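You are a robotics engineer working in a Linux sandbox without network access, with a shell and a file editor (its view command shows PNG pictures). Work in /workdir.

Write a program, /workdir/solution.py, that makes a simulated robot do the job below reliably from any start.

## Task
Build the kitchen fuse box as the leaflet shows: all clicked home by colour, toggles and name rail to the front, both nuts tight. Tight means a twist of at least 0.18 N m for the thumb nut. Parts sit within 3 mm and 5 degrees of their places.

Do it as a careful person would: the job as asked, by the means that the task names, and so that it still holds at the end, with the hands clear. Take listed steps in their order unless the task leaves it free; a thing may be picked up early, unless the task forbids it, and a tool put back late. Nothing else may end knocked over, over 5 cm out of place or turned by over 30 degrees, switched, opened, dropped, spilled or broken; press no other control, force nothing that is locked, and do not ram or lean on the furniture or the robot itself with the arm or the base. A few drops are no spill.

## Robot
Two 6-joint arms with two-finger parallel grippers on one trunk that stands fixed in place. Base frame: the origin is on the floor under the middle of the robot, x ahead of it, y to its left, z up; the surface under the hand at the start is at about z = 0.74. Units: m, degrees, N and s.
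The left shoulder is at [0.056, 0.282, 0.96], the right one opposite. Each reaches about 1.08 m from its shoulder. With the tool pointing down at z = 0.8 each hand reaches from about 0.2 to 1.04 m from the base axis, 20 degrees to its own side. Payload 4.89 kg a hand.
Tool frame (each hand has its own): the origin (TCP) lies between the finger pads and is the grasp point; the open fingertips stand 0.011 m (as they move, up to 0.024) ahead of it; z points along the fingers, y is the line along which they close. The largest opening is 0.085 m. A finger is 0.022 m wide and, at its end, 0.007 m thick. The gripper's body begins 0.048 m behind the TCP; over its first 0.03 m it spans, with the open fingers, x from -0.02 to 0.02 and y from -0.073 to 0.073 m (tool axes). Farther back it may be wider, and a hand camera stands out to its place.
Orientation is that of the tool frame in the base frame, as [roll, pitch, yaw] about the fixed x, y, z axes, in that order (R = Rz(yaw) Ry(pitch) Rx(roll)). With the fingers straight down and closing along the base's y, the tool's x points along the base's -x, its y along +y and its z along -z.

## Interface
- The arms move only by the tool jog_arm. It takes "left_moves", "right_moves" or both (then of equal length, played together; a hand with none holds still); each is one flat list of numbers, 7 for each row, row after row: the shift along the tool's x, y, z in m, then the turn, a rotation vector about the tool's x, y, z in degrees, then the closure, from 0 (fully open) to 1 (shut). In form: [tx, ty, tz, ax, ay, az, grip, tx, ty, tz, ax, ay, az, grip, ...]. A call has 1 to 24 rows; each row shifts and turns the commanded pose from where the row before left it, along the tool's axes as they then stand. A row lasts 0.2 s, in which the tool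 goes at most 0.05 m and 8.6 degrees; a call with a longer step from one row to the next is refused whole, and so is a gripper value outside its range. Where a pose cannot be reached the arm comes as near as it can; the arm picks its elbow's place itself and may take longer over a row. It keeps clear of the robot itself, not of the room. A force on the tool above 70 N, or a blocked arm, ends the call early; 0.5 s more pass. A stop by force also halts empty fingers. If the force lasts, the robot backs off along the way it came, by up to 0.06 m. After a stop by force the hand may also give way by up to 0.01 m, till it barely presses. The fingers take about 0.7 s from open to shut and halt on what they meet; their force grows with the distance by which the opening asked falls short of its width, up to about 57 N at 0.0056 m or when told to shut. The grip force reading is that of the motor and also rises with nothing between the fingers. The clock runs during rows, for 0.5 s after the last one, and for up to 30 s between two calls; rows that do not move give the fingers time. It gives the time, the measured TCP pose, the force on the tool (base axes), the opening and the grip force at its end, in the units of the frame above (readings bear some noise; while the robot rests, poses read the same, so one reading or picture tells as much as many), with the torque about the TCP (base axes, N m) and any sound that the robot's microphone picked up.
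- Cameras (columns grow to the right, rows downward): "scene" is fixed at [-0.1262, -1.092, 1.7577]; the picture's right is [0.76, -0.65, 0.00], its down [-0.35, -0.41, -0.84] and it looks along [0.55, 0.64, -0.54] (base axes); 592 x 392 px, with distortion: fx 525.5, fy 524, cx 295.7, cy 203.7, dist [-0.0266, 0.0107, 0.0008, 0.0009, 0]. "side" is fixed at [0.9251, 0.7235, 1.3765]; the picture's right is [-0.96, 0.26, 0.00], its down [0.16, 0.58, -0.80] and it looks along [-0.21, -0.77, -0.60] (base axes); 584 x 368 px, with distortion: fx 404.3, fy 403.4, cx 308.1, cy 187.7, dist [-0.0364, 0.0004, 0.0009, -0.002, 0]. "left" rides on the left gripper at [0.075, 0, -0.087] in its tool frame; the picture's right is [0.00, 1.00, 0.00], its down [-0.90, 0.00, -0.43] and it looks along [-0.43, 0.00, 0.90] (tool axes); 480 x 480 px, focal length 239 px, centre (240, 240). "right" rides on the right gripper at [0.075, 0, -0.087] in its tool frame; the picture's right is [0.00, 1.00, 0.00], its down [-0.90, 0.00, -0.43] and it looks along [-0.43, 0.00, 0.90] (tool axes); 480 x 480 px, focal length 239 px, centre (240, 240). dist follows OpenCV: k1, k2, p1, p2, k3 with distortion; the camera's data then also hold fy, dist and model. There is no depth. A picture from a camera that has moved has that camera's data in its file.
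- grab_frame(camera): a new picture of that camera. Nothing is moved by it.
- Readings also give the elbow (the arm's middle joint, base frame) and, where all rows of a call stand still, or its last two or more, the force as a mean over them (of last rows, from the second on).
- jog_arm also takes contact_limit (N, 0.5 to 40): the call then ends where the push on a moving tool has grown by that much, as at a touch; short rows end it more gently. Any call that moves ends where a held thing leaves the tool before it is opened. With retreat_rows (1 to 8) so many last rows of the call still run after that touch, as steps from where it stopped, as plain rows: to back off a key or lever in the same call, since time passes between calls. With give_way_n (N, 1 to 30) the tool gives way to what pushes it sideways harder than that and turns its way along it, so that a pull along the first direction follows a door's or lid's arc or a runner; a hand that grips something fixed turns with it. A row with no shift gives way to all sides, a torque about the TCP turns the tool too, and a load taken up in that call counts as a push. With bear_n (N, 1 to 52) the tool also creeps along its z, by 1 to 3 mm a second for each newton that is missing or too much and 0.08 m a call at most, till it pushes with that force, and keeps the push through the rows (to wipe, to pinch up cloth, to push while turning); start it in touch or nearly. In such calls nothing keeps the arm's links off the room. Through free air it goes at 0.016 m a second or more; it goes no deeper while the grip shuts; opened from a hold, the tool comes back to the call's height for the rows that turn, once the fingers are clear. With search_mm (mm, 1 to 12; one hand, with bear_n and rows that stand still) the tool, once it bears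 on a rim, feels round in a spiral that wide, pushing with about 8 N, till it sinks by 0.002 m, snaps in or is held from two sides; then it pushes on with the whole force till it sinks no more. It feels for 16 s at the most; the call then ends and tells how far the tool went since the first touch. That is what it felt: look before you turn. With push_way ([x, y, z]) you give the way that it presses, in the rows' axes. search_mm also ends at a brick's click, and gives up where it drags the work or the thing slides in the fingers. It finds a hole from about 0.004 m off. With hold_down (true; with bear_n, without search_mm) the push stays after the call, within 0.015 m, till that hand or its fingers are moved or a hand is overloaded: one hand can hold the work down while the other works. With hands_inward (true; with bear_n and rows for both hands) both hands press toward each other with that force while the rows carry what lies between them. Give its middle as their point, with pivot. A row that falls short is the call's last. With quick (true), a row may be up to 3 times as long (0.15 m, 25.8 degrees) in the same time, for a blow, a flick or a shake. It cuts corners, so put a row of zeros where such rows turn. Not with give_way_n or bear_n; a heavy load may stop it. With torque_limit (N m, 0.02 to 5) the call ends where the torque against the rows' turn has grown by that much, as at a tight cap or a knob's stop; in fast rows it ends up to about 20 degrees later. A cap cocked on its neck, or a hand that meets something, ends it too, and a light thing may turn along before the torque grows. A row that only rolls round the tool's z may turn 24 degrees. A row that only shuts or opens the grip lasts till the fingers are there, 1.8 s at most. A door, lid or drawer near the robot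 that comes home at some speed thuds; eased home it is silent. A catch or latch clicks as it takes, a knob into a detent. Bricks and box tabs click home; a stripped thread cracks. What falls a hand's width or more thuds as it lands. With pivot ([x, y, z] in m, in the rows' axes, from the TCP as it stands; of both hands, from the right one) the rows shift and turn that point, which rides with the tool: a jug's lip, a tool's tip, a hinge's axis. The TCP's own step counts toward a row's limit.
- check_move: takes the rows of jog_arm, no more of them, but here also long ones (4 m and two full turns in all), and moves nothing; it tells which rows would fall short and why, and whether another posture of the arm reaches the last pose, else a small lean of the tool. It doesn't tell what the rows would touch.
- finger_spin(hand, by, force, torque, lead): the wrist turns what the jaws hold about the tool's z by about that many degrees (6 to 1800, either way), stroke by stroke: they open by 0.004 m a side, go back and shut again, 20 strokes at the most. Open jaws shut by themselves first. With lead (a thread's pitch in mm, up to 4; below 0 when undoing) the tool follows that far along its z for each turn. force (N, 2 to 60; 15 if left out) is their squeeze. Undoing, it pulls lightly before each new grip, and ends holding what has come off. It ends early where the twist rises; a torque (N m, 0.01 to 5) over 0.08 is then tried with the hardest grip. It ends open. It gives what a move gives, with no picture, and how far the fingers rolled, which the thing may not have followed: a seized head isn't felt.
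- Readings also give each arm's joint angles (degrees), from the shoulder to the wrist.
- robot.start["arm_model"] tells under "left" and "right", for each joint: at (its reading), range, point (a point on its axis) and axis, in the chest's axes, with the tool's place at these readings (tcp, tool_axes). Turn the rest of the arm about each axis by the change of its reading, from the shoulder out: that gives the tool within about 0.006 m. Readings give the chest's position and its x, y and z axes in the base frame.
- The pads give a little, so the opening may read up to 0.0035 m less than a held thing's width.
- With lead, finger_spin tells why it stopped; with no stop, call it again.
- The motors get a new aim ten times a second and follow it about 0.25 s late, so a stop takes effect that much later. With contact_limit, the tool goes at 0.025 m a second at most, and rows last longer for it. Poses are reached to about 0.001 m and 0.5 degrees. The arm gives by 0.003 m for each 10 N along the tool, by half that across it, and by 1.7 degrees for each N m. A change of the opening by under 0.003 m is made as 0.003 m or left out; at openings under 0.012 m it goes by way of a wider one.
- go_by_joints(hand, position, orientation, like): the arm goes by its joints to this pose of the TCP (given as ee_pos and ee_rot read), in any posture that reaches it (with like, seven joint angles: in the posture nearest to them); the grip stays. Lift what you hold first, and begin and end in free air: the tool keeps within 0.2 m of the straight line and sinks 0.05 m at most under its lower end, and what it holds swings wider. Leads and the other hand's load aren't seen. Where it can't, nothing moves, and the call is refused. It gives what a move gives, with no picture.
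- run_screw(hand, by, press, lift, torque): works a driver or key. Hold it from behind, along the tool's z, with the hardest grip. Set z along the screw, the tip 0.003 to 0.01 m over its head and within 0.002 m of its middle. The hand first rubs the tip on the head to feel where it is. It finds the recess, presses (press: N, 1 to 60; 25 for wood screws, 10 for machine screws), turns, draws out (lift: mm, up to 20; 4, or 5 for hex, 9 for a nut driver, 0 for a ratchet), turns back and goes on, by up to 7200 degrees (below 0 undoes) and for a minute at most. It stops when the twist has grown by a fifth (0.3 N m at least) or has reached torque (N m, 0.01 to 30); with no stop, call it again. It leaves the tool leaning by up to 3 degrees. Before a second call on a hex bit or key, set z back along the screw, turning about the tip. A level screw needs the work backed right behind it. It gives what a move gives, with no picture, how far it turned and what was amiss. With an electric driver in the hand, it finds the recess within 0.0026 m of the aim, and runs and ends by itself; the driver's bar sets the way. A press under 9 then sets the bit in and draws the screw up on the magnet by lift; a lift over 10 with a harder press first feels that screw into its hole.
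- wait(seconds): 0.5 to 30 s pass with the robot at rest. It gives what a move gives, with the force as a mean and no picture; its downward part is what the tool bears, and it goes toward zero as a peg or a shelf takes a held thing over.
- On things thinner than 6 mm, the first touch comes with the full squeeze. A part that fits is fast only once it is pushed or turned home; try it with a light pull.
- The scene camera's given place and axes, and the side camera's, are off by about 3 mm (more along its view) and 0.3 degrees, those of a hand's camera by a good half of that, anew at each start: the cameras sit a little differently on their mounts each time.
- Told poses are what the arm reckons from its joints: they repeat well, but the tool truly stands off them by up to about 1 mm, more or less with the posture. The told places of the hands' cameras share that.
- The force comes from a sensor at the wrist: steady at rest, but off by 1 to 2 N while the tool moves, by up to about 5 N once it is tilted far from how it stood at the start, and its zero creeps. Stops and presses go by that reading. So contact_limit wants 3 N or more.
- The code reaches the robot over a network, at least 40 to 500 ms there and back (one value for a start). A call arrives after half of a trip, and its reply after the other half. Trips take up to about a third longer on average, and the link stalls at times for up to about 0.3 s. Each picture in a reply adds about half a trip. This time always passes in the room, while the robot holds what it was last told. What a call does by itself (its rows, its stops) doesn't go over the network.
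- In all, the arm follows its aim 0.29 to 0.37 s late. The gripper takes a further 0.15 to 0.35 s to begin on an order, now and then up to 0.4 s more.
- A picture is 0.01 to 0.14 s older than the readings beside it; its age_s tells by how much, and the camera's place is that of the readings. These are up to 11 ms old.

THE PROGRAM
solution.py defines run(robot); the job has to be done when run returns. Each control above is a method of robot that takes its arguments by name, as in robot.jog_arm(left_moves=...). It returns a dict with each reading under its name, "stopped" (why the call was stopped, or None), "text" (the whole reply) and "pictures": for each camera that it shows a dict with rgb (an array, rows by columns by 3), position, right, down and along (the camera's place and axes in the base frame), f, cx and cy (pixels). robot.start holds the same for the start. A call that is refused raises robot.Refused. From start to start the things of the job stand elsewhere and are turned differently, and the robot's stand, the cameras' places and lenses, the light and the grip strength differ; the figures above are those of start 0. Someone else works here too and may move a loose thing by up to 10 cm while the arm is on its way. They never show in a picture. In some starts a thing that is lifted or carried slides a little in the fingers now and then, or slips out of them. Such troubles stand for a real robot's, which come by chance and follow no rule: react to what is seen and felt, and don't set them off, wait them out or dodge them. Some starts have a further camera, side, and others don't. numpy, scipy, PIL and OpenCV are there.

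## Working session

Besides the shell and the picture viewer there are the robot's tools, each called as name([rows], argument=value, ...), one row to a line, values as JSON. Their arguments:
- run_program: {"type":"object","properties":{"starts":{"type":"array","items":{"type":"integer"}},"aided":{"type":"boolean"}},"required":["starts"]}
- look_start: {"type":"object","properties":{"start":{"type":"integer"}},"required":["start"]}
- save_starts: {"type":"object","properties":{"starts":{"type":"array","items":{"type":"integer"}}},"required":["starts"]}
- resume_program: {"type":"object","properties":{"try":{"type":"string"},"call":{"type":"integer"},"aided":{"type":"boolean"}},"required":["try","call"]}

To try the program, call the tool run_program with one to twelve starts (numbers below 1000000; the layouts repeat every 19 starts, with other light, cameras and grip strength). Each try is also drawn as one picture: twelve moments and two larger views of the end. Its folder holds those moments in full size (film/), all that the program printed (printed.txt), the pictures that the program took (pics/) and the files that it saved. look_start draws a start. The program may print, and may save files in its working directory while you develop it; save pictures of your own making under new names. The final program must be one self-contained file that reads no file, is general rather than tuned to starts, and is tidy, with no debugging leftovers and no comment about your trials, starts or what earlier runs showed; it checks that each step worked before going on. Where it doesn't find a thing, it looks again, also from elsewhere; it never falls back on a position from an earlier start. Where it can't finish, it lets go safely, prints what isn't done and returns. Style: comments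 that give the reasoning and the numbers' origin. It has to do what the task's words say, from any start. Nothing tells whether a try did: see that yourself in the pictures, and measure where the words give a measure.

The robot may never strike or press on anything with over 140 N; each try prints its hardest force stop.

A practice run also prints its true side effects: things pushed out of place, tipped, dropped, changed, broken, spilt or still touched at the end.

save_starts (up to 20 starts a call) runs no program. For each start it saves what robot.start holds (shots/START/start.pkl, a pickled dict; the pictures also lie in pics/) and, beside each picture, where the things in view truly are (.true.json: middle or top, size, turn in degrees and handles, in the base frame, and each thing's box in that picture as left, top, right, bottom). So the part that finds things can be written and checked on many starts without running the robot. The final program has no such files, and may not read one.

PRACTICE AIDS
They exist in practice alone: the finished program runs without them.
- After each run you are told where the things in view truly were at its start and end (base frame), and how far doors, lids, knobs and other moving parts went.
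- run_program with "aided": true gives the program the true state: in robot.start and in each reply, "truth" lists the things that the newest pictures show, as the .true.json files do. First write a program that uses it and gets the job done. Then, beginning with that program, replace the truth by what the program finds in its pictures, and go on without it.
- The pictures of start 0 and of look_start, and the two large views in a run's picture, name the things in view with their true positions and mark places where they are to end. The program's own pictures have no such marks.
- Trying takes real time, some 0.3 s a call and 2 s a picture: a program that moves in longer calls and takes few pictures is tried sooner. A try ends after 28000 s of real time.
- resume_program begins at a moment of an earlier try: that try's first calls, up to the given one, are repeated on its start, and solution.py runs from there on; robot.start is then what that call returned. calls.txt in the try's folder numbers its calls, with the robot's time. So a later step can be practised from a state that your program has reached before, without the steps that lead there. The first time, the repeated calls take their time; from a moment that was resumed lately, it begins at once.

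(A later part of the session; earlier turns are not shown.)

View /workdir/tmp/all_right.png

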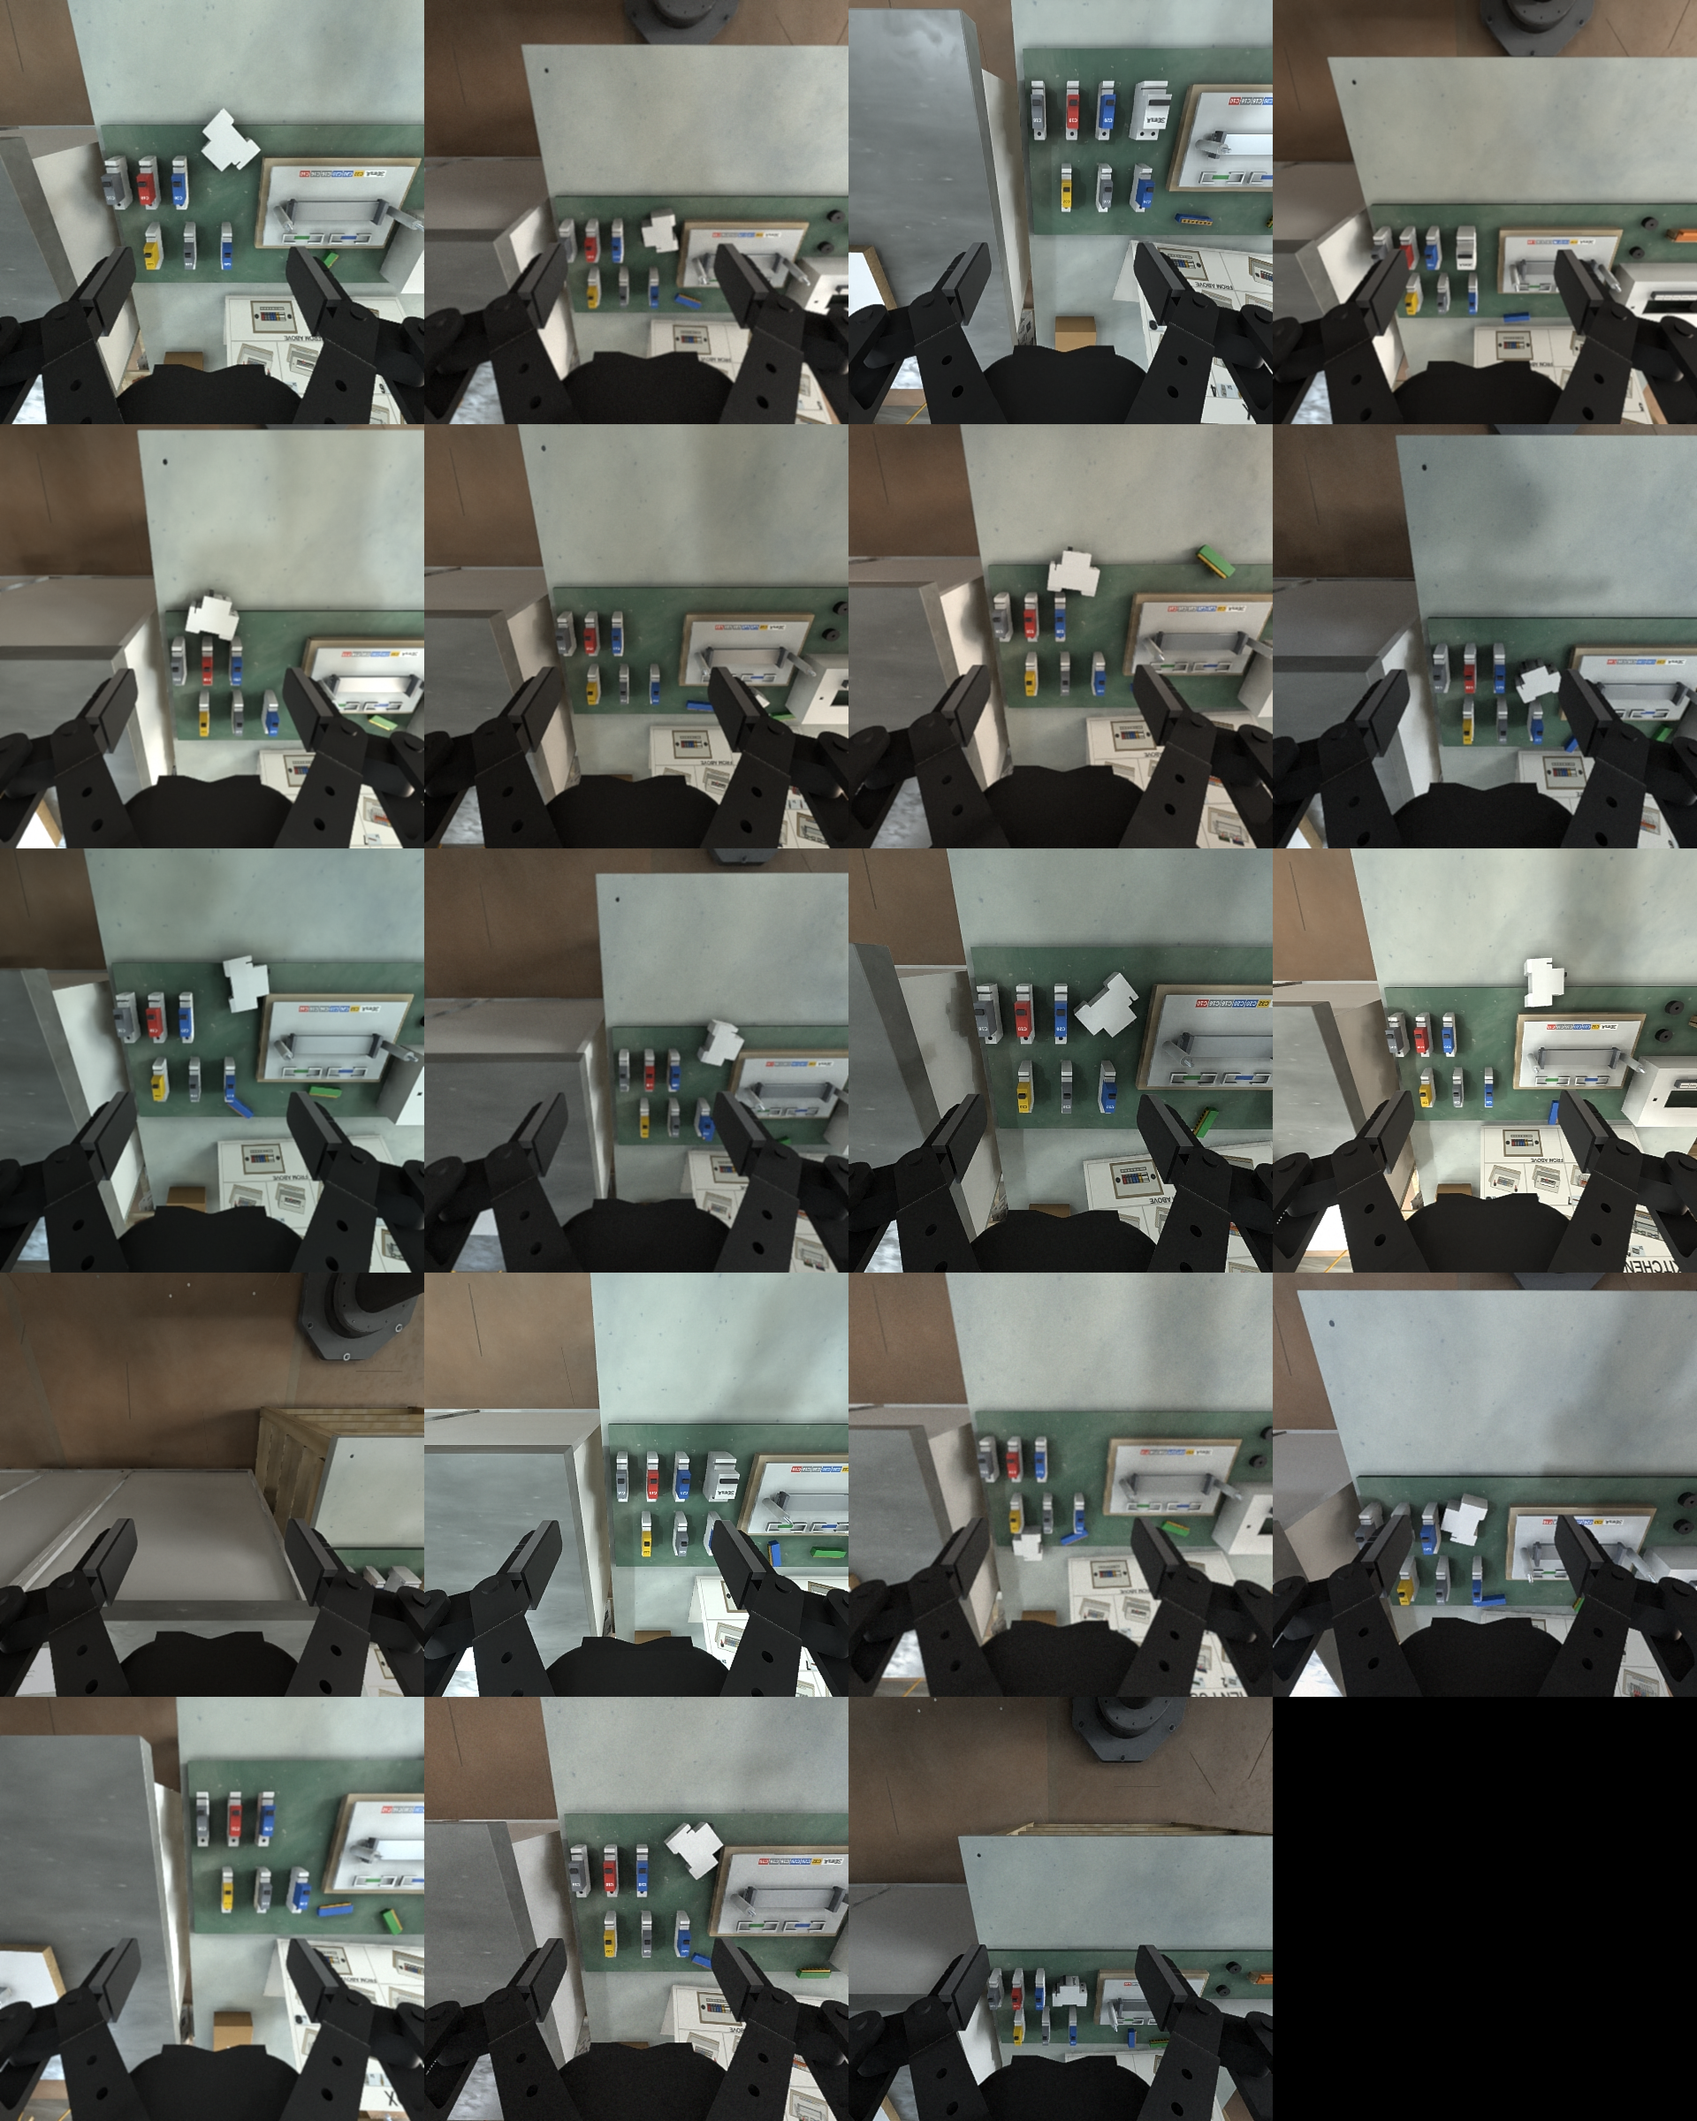

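```bash
mkdir -p /workdir/dev; cd /workdir/dev; cat > xlib.py <<'E'
import numpy as np, cv2, pickle, time
from scipy.spatial.transform import Rotation as Rot
np.set_printoptions(precision=4, suppress=True, linewidth=200)
def rot(rpy): return Rot.from_euler('xyz', rpy, degrees=True).as_matrix()
def rv(v): return Rot.from_rotvec(np.radians(v)).as_matrix()
DOWN = rot([180,0,180])
CAM = np.array([0.075,0,-0.087])
class X:
    def __init__(s, robot):
        s.r=robot; s.last=robot.start; s.grip={'left':0.,'right':0.}; s.n=0
        s.cmd={h:s.pose(h) for h in('left','right')}
    def pose(s,h): return np.array(s.last[h+'_ee_pos'],float), rot(s.last[h+'_ee_rot'])
    def rows(s,h,p,R,step=0.045,ang=8.,frm=None):
        p0,R0=frm or s.cmd[h]
        w=Rot.from_matrix(R0.T@R).as_rotvec()
        n=max(1,int(np.ceil(max(np.linalg.norm(p-p0)/step,np.degrees(np.linalg.norm(w))/ang))))
        out=[]
        for i in range(n):
            Ri=R0@Rot.from_rotvec(w*i/n).as_matrix()
            out.append([*(Ri.T@(p-p0)/n),*np.degrees(w/n),s.grip[h]])
        return out
    def jog(s,h,rows,**k):
        s.last=s.r.jog_arm(**{h+'_moves':[float(x) for r in rows for x in r]},**k)
        return s.last
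    def move(s,h,p,R=None,step=0.045,ang=8.,**k):
        p=np.array(p,float); R=s.cmd[h][1] if R is None else R
        rows=s.rows(h,p,R,step,ang)
        for i in range(0,len(rows),24):
            s.jog(h,rows[i:i+24],**k)
            if s.last['stopped']: break
        s.cmd[h]=s.pose(h) if s.last['stopped'] else (p,R)
        q,Q=s.pose(h)
        print('move',h,p,'err mm',(q-p)*1000,'deg',np.degrees(Rot.from_matrix(Q@R.T).as_rotvec()).round(2),'F',s.last[h+'_contact_force'],'open',s.last[h+'_opening'],'t',s.last['t'],s.last['stopped'] or '')
        return s.last
    def open(s,h,w):
        s.grip[h]=float(np.clip(1-w/0.085,0,1)); s.jog(h,[[0]*6+[s.grip[h]]])
        print('grip',h,w,s.last[h+'_opening'],s.last[h+'_grip_force'],s.last[h+'_contact_force'],s.last['stopped'] or '')
    def shot(s,h,name):
        r=s.r.grab_frame(camera=h); p=dict(r['pictures'][h]); p['truth']=r.get('truth')
        if h in('left','right'): p['tool']=s.pose(h); p['opening']=s.last[h+'_opening']
        pickle.dump(p,open(name+'.pkl','wb')); cv2.imwrite(name+'.png',p['rgb'][...,::-1]); return p
    def look(s,h,cam,R,name):
        s.move(h,np.array(cam)-R@CAM,R); return s.shot(h,name)
def thing(st,name): return [t for t in st['truth'] if t['name']==name]
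E
cat > e1.py <<'E'
def run(robot):
    x=X(robot)
    print(robot.start.get('truth'))
    x.move('left',[0.55,0.42,1.05],DOWN)
    r=x.move('right',[0.67,-0.1,1.05],DOWN)
    print(r['text']); print(list(r), list(r['pictures']))
    R=rv([0,-40,0])@DOWN
    for i,(y,z) in enumerate([(0,1.1),(-0.1,1.1),(0.1,1.1)]):
        x.look('right',[0.82,y,z],R,f'leaf{i}')
    x.move('right',[0.75,0,1.05],DOWN)
    R=rv([0,25,0])@DOWN
    x.look('right',[0.755,0,1.03],R,'top')
    x.look('right',[0.68,0,0.98],DOWN,'base0')
E
cat xlib.py e1.py > ../solution.py
```

```text
(no output)
```

run_program(starts=[0], aided=true)

```text
start 0: the program ran to its end; ended at 16 s after 13 calls; force stops 0; side effects: none; picture: runs/002_start0/film.png
truly, at the start (base frame, m): fuse box cover middle [0.845, 0.277, 0.787], turned -90.0 degrees; earth leakage switch middle [0.646, -0.197, 0.769], turned -78.0 degrees; hob breaker middle [0.835, -0.33, 0.787], turned -90.0 degrees; appliance breaker middle [0.705, -0.27, 0.787], turned -90.0 degrees; appliance breaker middle [0.835, -0.19, 0.787], turned -90.0 degrees; socket breaker middle [0.705, -0.375, 0.787], turned -90.0 degrees; socket breaker middle [0.835, -0.26, 0.787], turned -90.0 degrees; light breaker middle [0.705, -0.322, 0.787], turned -90.0 degrees; neutral bar middle [0.918, -0.034, 0.758], turned -159.0 degrees; earth bar middle [0.895, 0.025, 0.758], turned 158.0 degrees; comb busbar middle [0.676, 0.315, 0.774], turned -90.0 degrees; thumb nut middle [0.655, 0.19, 0.758], turned -90.0 degrees; thumb nut middle [0.716, 0.209, 0.758], turned 97.0 degrees; fuse box base middle [0.755, 0.0, 0.8], turned -90.0 degrees; wiring board middle [0.785, 0.0, 0.756], turned -90.0 degrees
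truly, at the end (base frame, m): fuse box cover middle [0.845, 0.277, 0.787], turned -90.0 degrees; earth leakage switch middle [0.646, -0.197, 0.769], turned -78.0 degrees; hob breaker middle [0.835, -0.33, 0.787], turned -90.0 degrees; appliance breaker middle [0.705, -0.27, 0.787], turned -90.0 degrees; appliance breaker middle [0.835, -0.19, 0.787], turned -90.0 degrees; socket breaker middle [0.705, -0.375, 0.787], turned -90.0 degrees; socket breaker middle [0.835, -0.26, 0.787], turned -90.0 degrees; light breaker middle [0.705, -0.322, 0.787], turned -90.0 degrees; neutral bar middle [0.918, -0.034, 0.758], turned -159.0 degrees; earth bar middle [0.895, 0.025, 0.758], turned 158.0 degrees; comb busbar middle [0.676, 0.315, 0.774], turned -90.0 degrees; thumb nut middle [0.655, 0.19, 0.758], turned -90.0 degrees; thumb nut middle [0.716, 0.209, 0.758], turned 97.0 degrees; fuse box base middle [0.755, 0.0, 0.8], turned -90.0 degrees; wiring board middle [0.785, 0.0, 0.756], turned -90.0 degrees; fuse box leaflet middle [1.099, 0.024, 0.873], turned -90.0 degrees
7, 0.014], 'yaw': 97.0, 'tilt': 0, 'foot_top_z': [0.751, 0.765]}, {'name': 'fuse box base', 'centre': [0.755, 0.0, 0.8], 'size': [0.26, 0.18, 0.099], 'yaw': -90.0, 'tilt': 0, 'foot_top_z': [0.751, 0.85]}, {'name': 'wiring board', 'centre': [0.785, 0.0, 0.756], 'size': [0.8, 0.34, 0.032], 'yaw': -90.0, 'tilt': 0, 'foot_top_z': [0.74, 0.772]}]
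move left [0.55 0.42 1.05] err mm [0.  0.6 0. ] deg [-0.2 -0.1 -0. ] F [0.3, -0.5, 0.1] open 0.0851 t 1.6 
move right [ 0.67 -0.1   1.05] err mm [-0.3  0.5 -0.2] deg [-0.1  0.  -0.1] F [-0.5, 0.3, -0.5] open 0.0851 t 3.1 
t: 3.1
left_ee_pos: [0.5501, 0.4204, 1.0499]
left_ee_rot: [-180.0, 0.0, -180.0]
left_contact_force: [0.6, -0.6, 0.1]
left_moment: [0.08, 0.08, 0.01]
left_opening: 0.0851
left_grip_force: 0.1
left_joint angles: [-15.9, -1.2, 0.0, 105.0, 103.7, 90.0, -15.9]
left_elbow: [0.053, 0.4112, 1.3852]
right_ee_pos: [0.6697, -0.0995, 1.0498]
right_ee_rot: [-179.9, 0.0, 179.9]
right_contact_force: [-0.5, 0.3, -0.5]
right_moment: [-0.07, -0.1, 0.01]
right_opening: 0.0851
right_grip_force: 0.0
right_joint angles: [16.5, 26.1, 0.0, 71.2, 97.2, 90.1, 16.6]
right_elbow: [0.2369, -0.36, 1.3419]
right joints allow a turn about the tool's z of: [150.0, -190.0]
chest position: [-0.0001, 0.0, 0.96]
chest axes: [[1.0, 0.0001, 0.0], [-0.0001, 1.0, -0.0001], [0.0, 0.0001, 1.0]]
['stopped', 'text', 't', 'left_ee_pos', 'left_ee_rot', 'left_contact_force', 'left_moment', 'left_opening', 'left_grip_force', 'left_joint angles', 'left_elbow', 'right_ee_pos', 'right_ee_rot', 'right_contact_force', 'right_moment', 'right_opening', 'right_grip_force', 'right_joint angles', 'right_elbow', "right joints allow a turn about the tool's z of", 'chest position', 'chest axes', 'truth', 'pictures'] []
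move right [0.9334 0.     1.0816] err mm [-0.3759  0.5    -0.7632] deg [ 0.   0.2 -0.2] F [0.3, 0.4, -2.5] open 0.0851 t 5.3 
move right [ 0.9334 -0.1     1.0816] err mm [-0.2759 -0.1    -0.6632] deg [ 0.15 -0.1  -0.07] F [-0.1, 0.8, -1.8] open 0.0851 t 7.1 
move right [0.9334 0.1    1.0816] err mm [ -1.1759 -27.5     -1.6632] deg [-0.   0.  -0.2] F [0.6, 0.9, -1.6] open 0.0851 t 9.5 
move right [0.75 0.   1.05] err mm [ -0.8 -28.3  -1.7] deg [-0.  -0.3 -0.1] F [0.3, 0.8, 0.0] open 0.0851 t 11.8 
move right [0.7862 0.     0.9195] err mm [-11.4053 -28.3     31.0451] deg [ 0.19 -6.7  -0.07] F [0.3, -0.6, 0.7] open 0.0851 t 13.4 
move right [0.755 0.    0.893] err mm [ -7.8 -28.9  28.1] deg [ 0.21 -6.5   0.11] F [-0.1, 0.2, -0.3] open 0.0851 t 15.5
```

```bash
cd /workdir/runs/002_start0; ls . pics; cat calls.txt; python3 -c "
import cv2,numpy as np
ims=[cv2.rotate(cv2.imread(n+'.png'),cv2.ROTATE_180) for n in ['leaf0','leaf1','top','base0']]
cv2.imwrite('/workdir/tmp/v.png',cv2.resize(np.vstack([np.hstack(ims[:2]),np.hstack(ims[2:])]),None,fx=1.5,fy=1.5,interpolation=cv2.INTER_CUBIC))"
```

```text
.:
base0.pkl
base0.png
calls.txt
film
film.png
leaf0.pkl
leaf0.png
leaf1.pkl
leaf1.png
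leaf2.pkl
leaf2.png
pics
printed.txt
solution.py
top.pkl
top.png

pics:
000_left.json
000_left.png
000_right.json
000_right.png
000_scene.json
000_scene.png
000_side.json
000_side.png
005_right.json
005_right.png
007_right.json
007_right.png
009_right.json
009_right.png
013_right.json
013_right.png
015_right.json
015_right.png
1 1.6 s jog_arm
2 3.1 s jog_arm
3 5.3 s jog_arm
4 5.5 s grab_frame
5 7.1 s jog_arm
6 7.3 s grab_frame
7 9.5 s jog_arm
8 9.7 s grab_frame
9 11.8 s jog_arm
10 13.4 s jog_arm
11 13.6 s grab_frame
12 15.5 s jog_arm
13 15.7 s grab_frame
```

View /workdir/tmp/v.png

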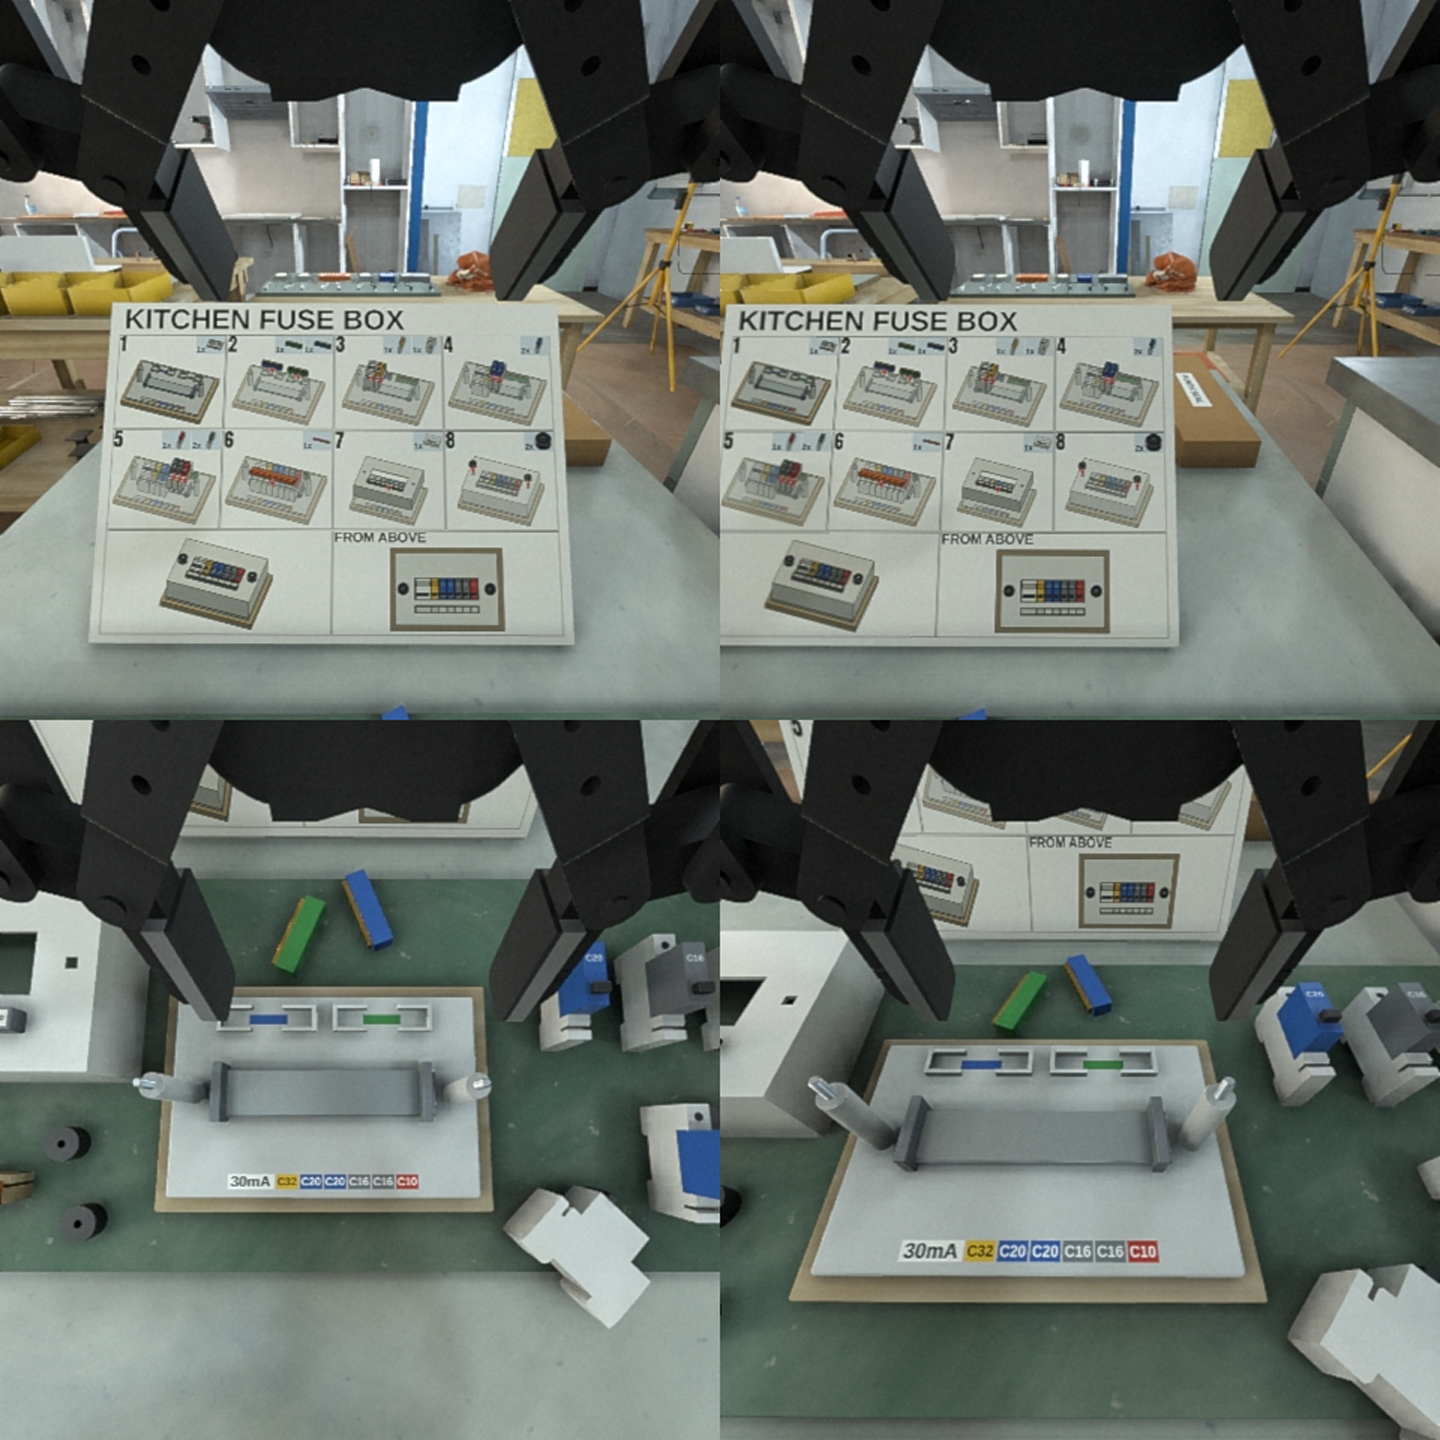

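```bash
cd /workdir/dev; python3 - <<'E'
s=open('xlib.py').read()
s=s.replace("""        q,Q=s.pose(h)
        print('move'""","""        q,Q=s.pose(h)
        if np.linalg.norm(q-p)>0.006 and not s.last['stopped']: print('SHORT',s.last['text'][-400:]); s.cmd[h]=(q,Q)
        print('move'""")
s+='''
def camR(look, up_hint):
    """tool orientation such that the camera looks along look and the fingers lie toward up_hint in the picture"""
    a=np.array(look,float); a/=np.linalg.norm(a); d=np.array(up_hint,float); d=d-a*(a@d); d/=np.linalg.norm(d)
    C=np.stack([np.cross(d,a),d,a],1)
    s_,c_=0.4311,0.9023
    T=np.stack([[0,1,0],[-c_,0,-s_],[-s_,0,c_]],1)
    return Rot.from_matrix(C@T.T).as_matrix()
'''
open('xlib.py','w').write(s)
E
cat > e2.py <<'E'
def run(robot):
    x=X(robot)
    x.move('left',[0.5,0.6,1.1],DOWN)
    x.move('right',[0.7,-0.1,1.1],DOWN)
    n=np.array([-0.8,0,0.6]); u=np.array([0.6,0,0.8]); c=np.array([1.085,0.024,0.885])
    R=camR(-n,u)
    k=0
    for dy in (-0.1,0.0,0.1):
        x.look('right',c+n*0.16+u*0.1+[0,dy,0],R,f'leaf{k}'); k+=1
    for dy in (0.1,0.0,-0.1):
        x.look('right',c+n*0.16+u*0.02+[0,dy,0],R,f'leaf{k}'); k+=1
    x.move('right',[0.75,0,1.05],DOWN)
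    x.look('right',[0.76,0.0,0.90],DOWN,'hold0')
    x.move('right',[0.75,0,1.0],DOWN)
    x.look('right',[0.86,0.0,0.89],DOWN,'bars0')
    x.move('right',[0.75,0,1.0],DOWN)
    x.look('right',[0.70,-0.23,0.95],DOWN,'brk0')
    x.look('right',[0.62,-0.23,0.95],DOWN,'brk1')
    x.move('right',[0.6,-0.3,1.1],DOWN)
    x.move('left',[0.7,0.3,1.05],DOWN)
    x.look('left',[0.75,0.277,0.97],DOWN,'cov0')
    x.look('left',[0.62,0.277,0.95],DOWN,'bus0')
    x.look('left',[0.58,0.30,0.90],DOWN,'bus1')
    x.look('left',[0.60,0.19,0.89],DOWN,'nut0')
E
cat xlib.py e2.py > ../solution.py
cat > /workdir/dev/mont.py <<'E'
import sys,cv2,numpy as np
# mont.py dir scale cols name[:x0,y0,x1,y1]... (hand pictures are turned by 180 degrees first)
d=sys.argv[1]; sc=float(sys.argv[2]); cols=int(sys.argv[3]); ims=[]
for a in sys.argv[4:]:
    n,_,box=a.partition(':')
    im=cv2.imread(f'{d}/{n}.png')
    if im.shape[:2]==(480,480): im=cv2.rotate(im,cv2.ROTATE_180)
    if box:
        x0,y0,x1,y1=map(int,box.split(',')); im=im[y0:y1,x0:x1]
    im=cv2.resize(im,None,fx=sc,fy=sc,interpolation=cv2.INTER_CUBIC)
    cv2.putText(im,n[-22:],(3,14),0,0.5,(255,0,255),1)
    ims.append(im)
H=max(i.shape[0] for i in ims); W=max(i.shape[1] for i in ims)
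ims=[cv2.copyMakeBorder(i,0,H-i.shape[0],0,W-i.shape[1],0) for i in ims]
while len(ims)%cols: ims.append(ims[0]*0)
cv2.imwrite('/workdir/tmp/v.png',np.vstack([np.hstack(ims[i:i+cols]) for i in range(0,len(ims),cols)]))
E
```

```text
(no output)
```

run_program(starts=[0], aided=true)

```text
start 0: the program ran to its end; ended at 40 s after 35 calls; force stops 0; side effects: none; picture: runs/003_start0/film.png
truly, at the start (base frame, m): fuse box cover middle [0.845, 0.277, 0.787], turned -90.0 degrees; earth leakage switch middle [0.646, -0.197, 0.769], turned -78.0 degrees; hob breaker middle [0.835, -0.33, 0.787], turned -90.0 degrees; appliance breaker middle [0.705, -0.27, 0.787], turned -90.0 degrees; appliance breaker middle [0.835, -0.19, 0.787], turned -90.0 degrees; socket breaker middle [0.705, -0.375, 0.787], turned -90.0 degrees; socket breaker middle [0.835, -0.26, 0.787], turned -90.0 degrees; light breaker middle [0.705, -0.322, 0.787], turned -90.0 degrees; neutral bar middle [0.918, -0.034, 0.758], turned -159.0 degrees; earth bar middle [0.895, 0.025, 0.758], turned 158.0 degrees; comb busbar middle [0.676, 0.315, 0.774], turned -90.0 degrees; thumb nut middle [0.655, 0.19, 0.758], turned -90.0 degrees; thumb nut middle [0.716, 0.209, 0.758], turned 97.0 degrees; fuse box base middle [0.755, 0.0, 0.8], turned -90.0 degrees; wiring board middle [0.785, 0.0, 0.756], turned -90.0 degrees
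truly, at the end (base frame, m): fuse box cover middle [0.845, 0.277, 0.787], turned -90.0 degrees; earth leakage switch middle [0.646, -0.197, 0.769], turned -78.0 degrees; hob breaker middle [0.835, -0.33, 0.787], turned -90.0 degrees; appliance breaker middle [0.705, -0.27, 0.787], turned -90.0 degrees; appliance breaker middle [0.835, -0.19, 0.787], turned -90.0 degrees; socket breaker middle [0.705, -0.375, 0.787], turned -90.0 degrees; socket breaker middle [0.835, -0.26, 0.787], turned -90.0 degrees; light breaker middle [0.705, -0.322, 0.787], turned -90.0 degrees; neutral bar middle [0.918, -0.034, 0.758], turned -159.0 degrees; earth bar middle [0.895, 0.025, 0.758], turned 158.0 degrees; comb busbar middle [0.676, 0.315, 0.774], turned -90.0 degrees; thumb nut middle [0.655, 0.19, 0.758], turned -90.0 degrees; thumb nut middle [0.716, 0.209, 0.758], turned 97.0 degrees; fuse box base middle [0.755, 0.0, 0.8], turned -90.0 degrees; wiring board middle [0.785, 0.0, 0.756], turned -90.0 degrees; fuse box leaflet middle [1.099, 0.024, 0.873], turned -90.0 degrees
  94.1664] deg [ 0.39 10.89 -0.05] F [0.3, 0.8, -1.1] open 0.0851 t 12.2 
SHORT  [14.0, 68.5, 0.0, 2.4, 88.0, 93.7, 13.6]
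right_elbow: [0.4419, -0.3179, 1.1161]
right hand out of reach, approached as far as the arm can: row 1 (row 1: joint 3 at its end (1 is at the shoulder); short by 0.034 m and 2.0 degrees)
right joints allow a turn about the tool's z of: [160.0, -180.0]
chest position: [-0.0001, -0.0001, 0.96]
chest axes: [[1.0, 0.0, 0.0], [0.0, 1.0, 0.0], [0.0, 0.0, 1.0]]
move right [ 1.0758 -0.076   0.9546] err mm [-139.6665   -3.8      87.4664] deg [ 0.48 10.09 -0.01] F [0.2, -0.3, -1.0] open 0.0851 t 13.6 
move right [0.75 0.   1.05] err mm [-0.7 -0.4  0.6] deg [-0.1 -0.   0.2] F [-0.2, 0.7, -0.8] open 0.0851 t 15.9 
move right [0.835 0.    0.813] err mm [-0.6 -0.3  0.5] deg [-0.1  0.1  0.2] F [0.3, 0.6, -0.4] open 0.0851 t 17.9 
move right [0.75 0.   1.  ] err mm [-1.  -1.1  0.2] deg [-0.1 -0.   0.1] F [0.3, 0.5, -0.5] open 0.0851 t 20.1 
SHORT  78.8, 0.0, 1.5, 80.5, 89.8, 18.6]
right_elbow: [0.4529, -0.2791, 1.0421]
right hand out of reach, approached as far as the arm can: row 5 (row 5: joint 3 at its end (1 is at the shoulder); short by 0.011 m and 0.0 degrees)
right joints allow a turn about the tool's z of: [150.0, -190.0]
chest position: [-0.0002, -0.0001, 0.96]
chest axes: [[1.0, 0.0, 0.0001], [0.0, 1.0, 0.0], [-0.0001, 0.0, 1.0]]
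move right [0.935 0.    0.803] err mm [-62.6  -1.3  63.2] deg [ 0.3 -0.1  0.2] F [0.0, 0.7, -0.2] open 0.0851 t 22.1 
move right [0.75 0.   1.  ] err mm [0.1 0.3 0.2] deg [ 0.  -0.1  0.1] F [0.4, 0.6, -0.4] open 0.0851 t 24.3 
move right [ 0.775 -0.23   0.863] err mm [0.8 0.2 1.4] deg [0.1 0.  0.2] F [0.5, 0.3, 0.1] open 0.0851 t 26.4 
move right [ 0.695 -0.23   0.863] err mm [0.3 0.1 1. ] deg [ 0.  -0.2  0.2] F [0.8, 0.5, -0.5] open 0.0851 t 28.0 
move right [ 0.6 -0.3  1.1] err mm [-0.2  1.1  0.2] deg [ 0.  -0.1  0.1] F [1.2, 0.5, -0.5] open 0.0851 t 30.3 
move left [0.7  0.3  1.05] err mm [ 0.   0.1 -0.3] deg [-0.   0.1  0. ] F [0.1, -0.1, -0.2] open 0.0851 t 33.1 
move left [0.825 0.277 0.883] err mm [-0.4  0.1 -0.3] deg [-0.   0.1  0. ] F [0.3, 0.2, 0.4] open 0.0851 t 35.0 
move left [0.695 0.277 0.863] err mm [-0.2  0.4 -0.5] deg [-0.  -0.2  0. ] F [0.8, -0.3, -0.1] open 0.0851 t 36.8 
move left [0.655 0.3   0.813] err mm [-0.4  0.4  0.1] deg [-0.1 -0.1 -0. ] F [0.6, 0.0, -0.2] open 0.0851 t 38.3 
move left [0.675 0.19  0.803] err mm [-0.7  0.4 -1. ] deg [ 0.1  0.1 -0. ] F [0.3, 0.5, 0.0] open 0.0851 t 40.1
```

```bash
cd /workdir; head -c 2500 runs/003_start0/printed.txt | tail -c 1500 | grep -v "^right_\|^chest"; python3 dev/mont.py runs/003_start0 1.5 3 leaf0 leaf1 leaf2 leaf3 leaf4 leaf5
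```

```text
joints allow a turn about the tool's z of: [160.0, -180.0]
move right [1.1238 0.024  1.0186] err mm [-201.2665 -111.1      36.2664] deg [ 0.3  12.49 -0.09] F [0.4, 0.6, -1.2] open 0.0851 t 8.0 
SHORT : [13.9, 67.8, 0.0, 1.2, 84.2, 93.8, 13.5]
right hand out of reach, approached as far as the arm can: row 1 (row 1: joint 3 at its end (1 is at the shoulder); short by 0.039 m and 1.0 degrees)
right joints allow a turn about the tool's z of: [160.0, -180.0]
move right [1.1238 0.124  1.0186] err mm [-199.6665 -208.9      35.1664] deg [ 0.01 11.99 -0.1 ] F [0.2, 0.1, -1.0] open 0.0851 t 9.3 
SHORT : [14.0, 68.0, 0.0, 1.4, 85.0, 93.5, 13.7]
right hand out of reach, approached as far as the arm can: row 1 (row 1: joint 3 at its end (1 is at the shoulder); short by 0.035 m and 1.0 degrees)
right joints allow a turn about the tool's z of: [160.0, -180.0]
move right [1.0758 0.124  0.9546] err mm [-149.8665 -205.       97.1664] deg [ 0.39 11.59 -0.05] F [0.5, 0.9, -0.4] open 0.0851 t 10.7 
SHORT 4.1, 66.3, 0.0, 5.5, 88.1, 93.6, 13.8]
right hand out of reach, appr
```

View /workdir/tmp/v.png

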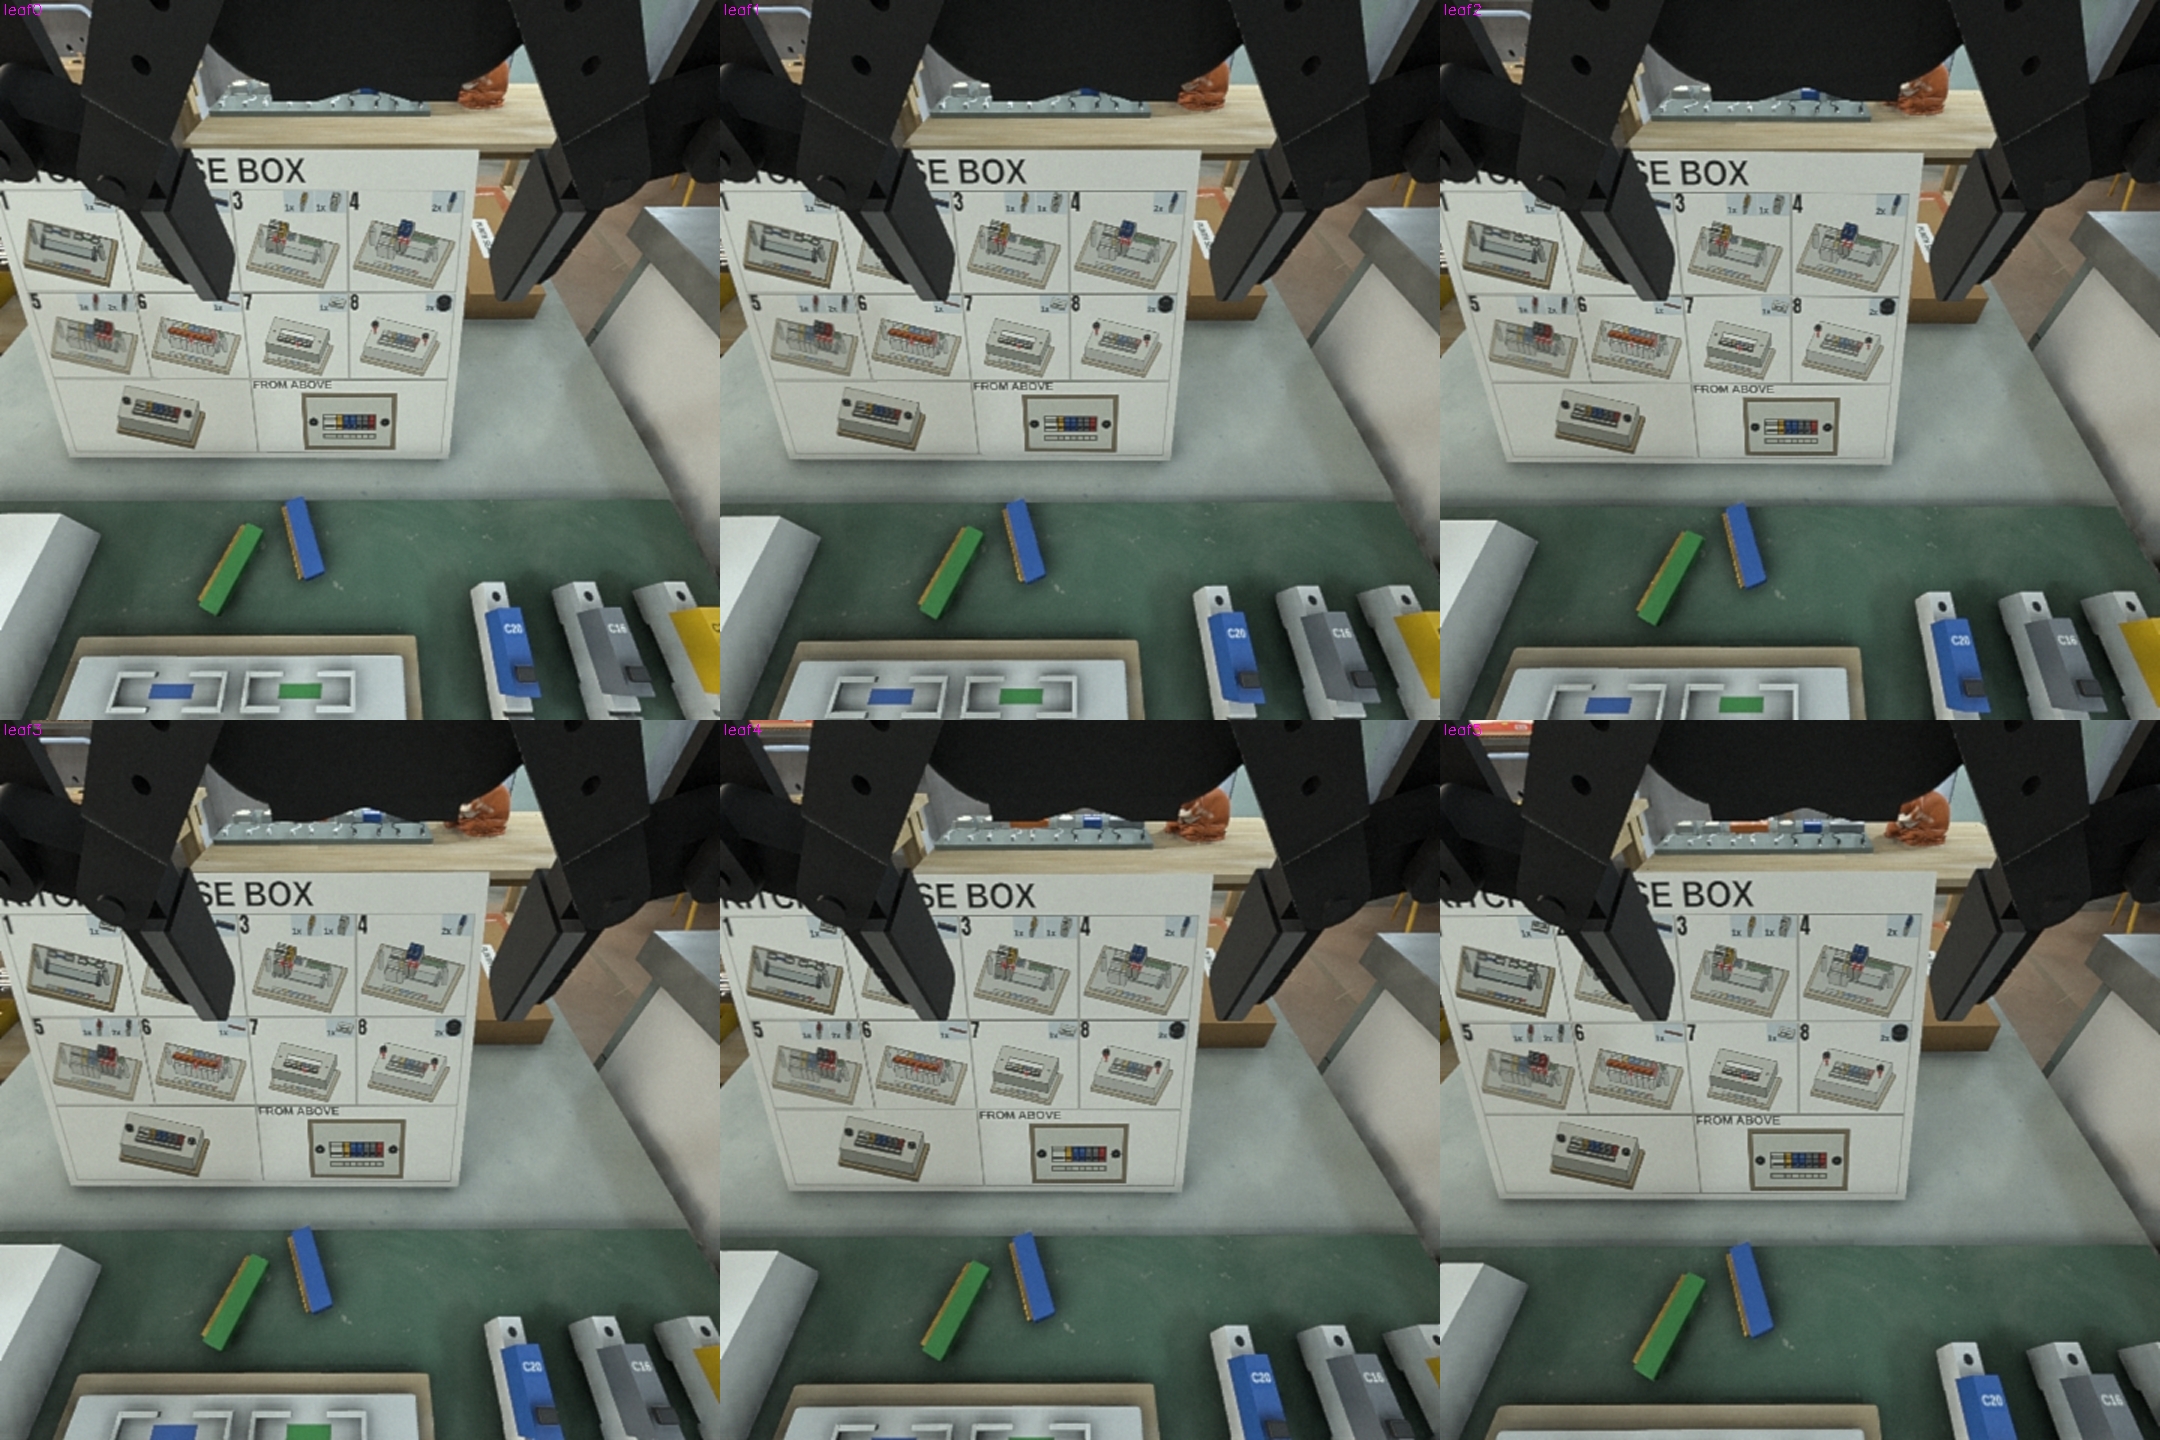

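```bash
cd /workdir; python3 dev/mont.py runs/003_start0 1.5 2 hold0:0,130,480,480 brk1:0,130,480,480 cov0:0,130,480,480 bus0:0,130,480,480 bus1:0,130,480,480 nut0:0,130,480,480
```

```text
(no output)
```

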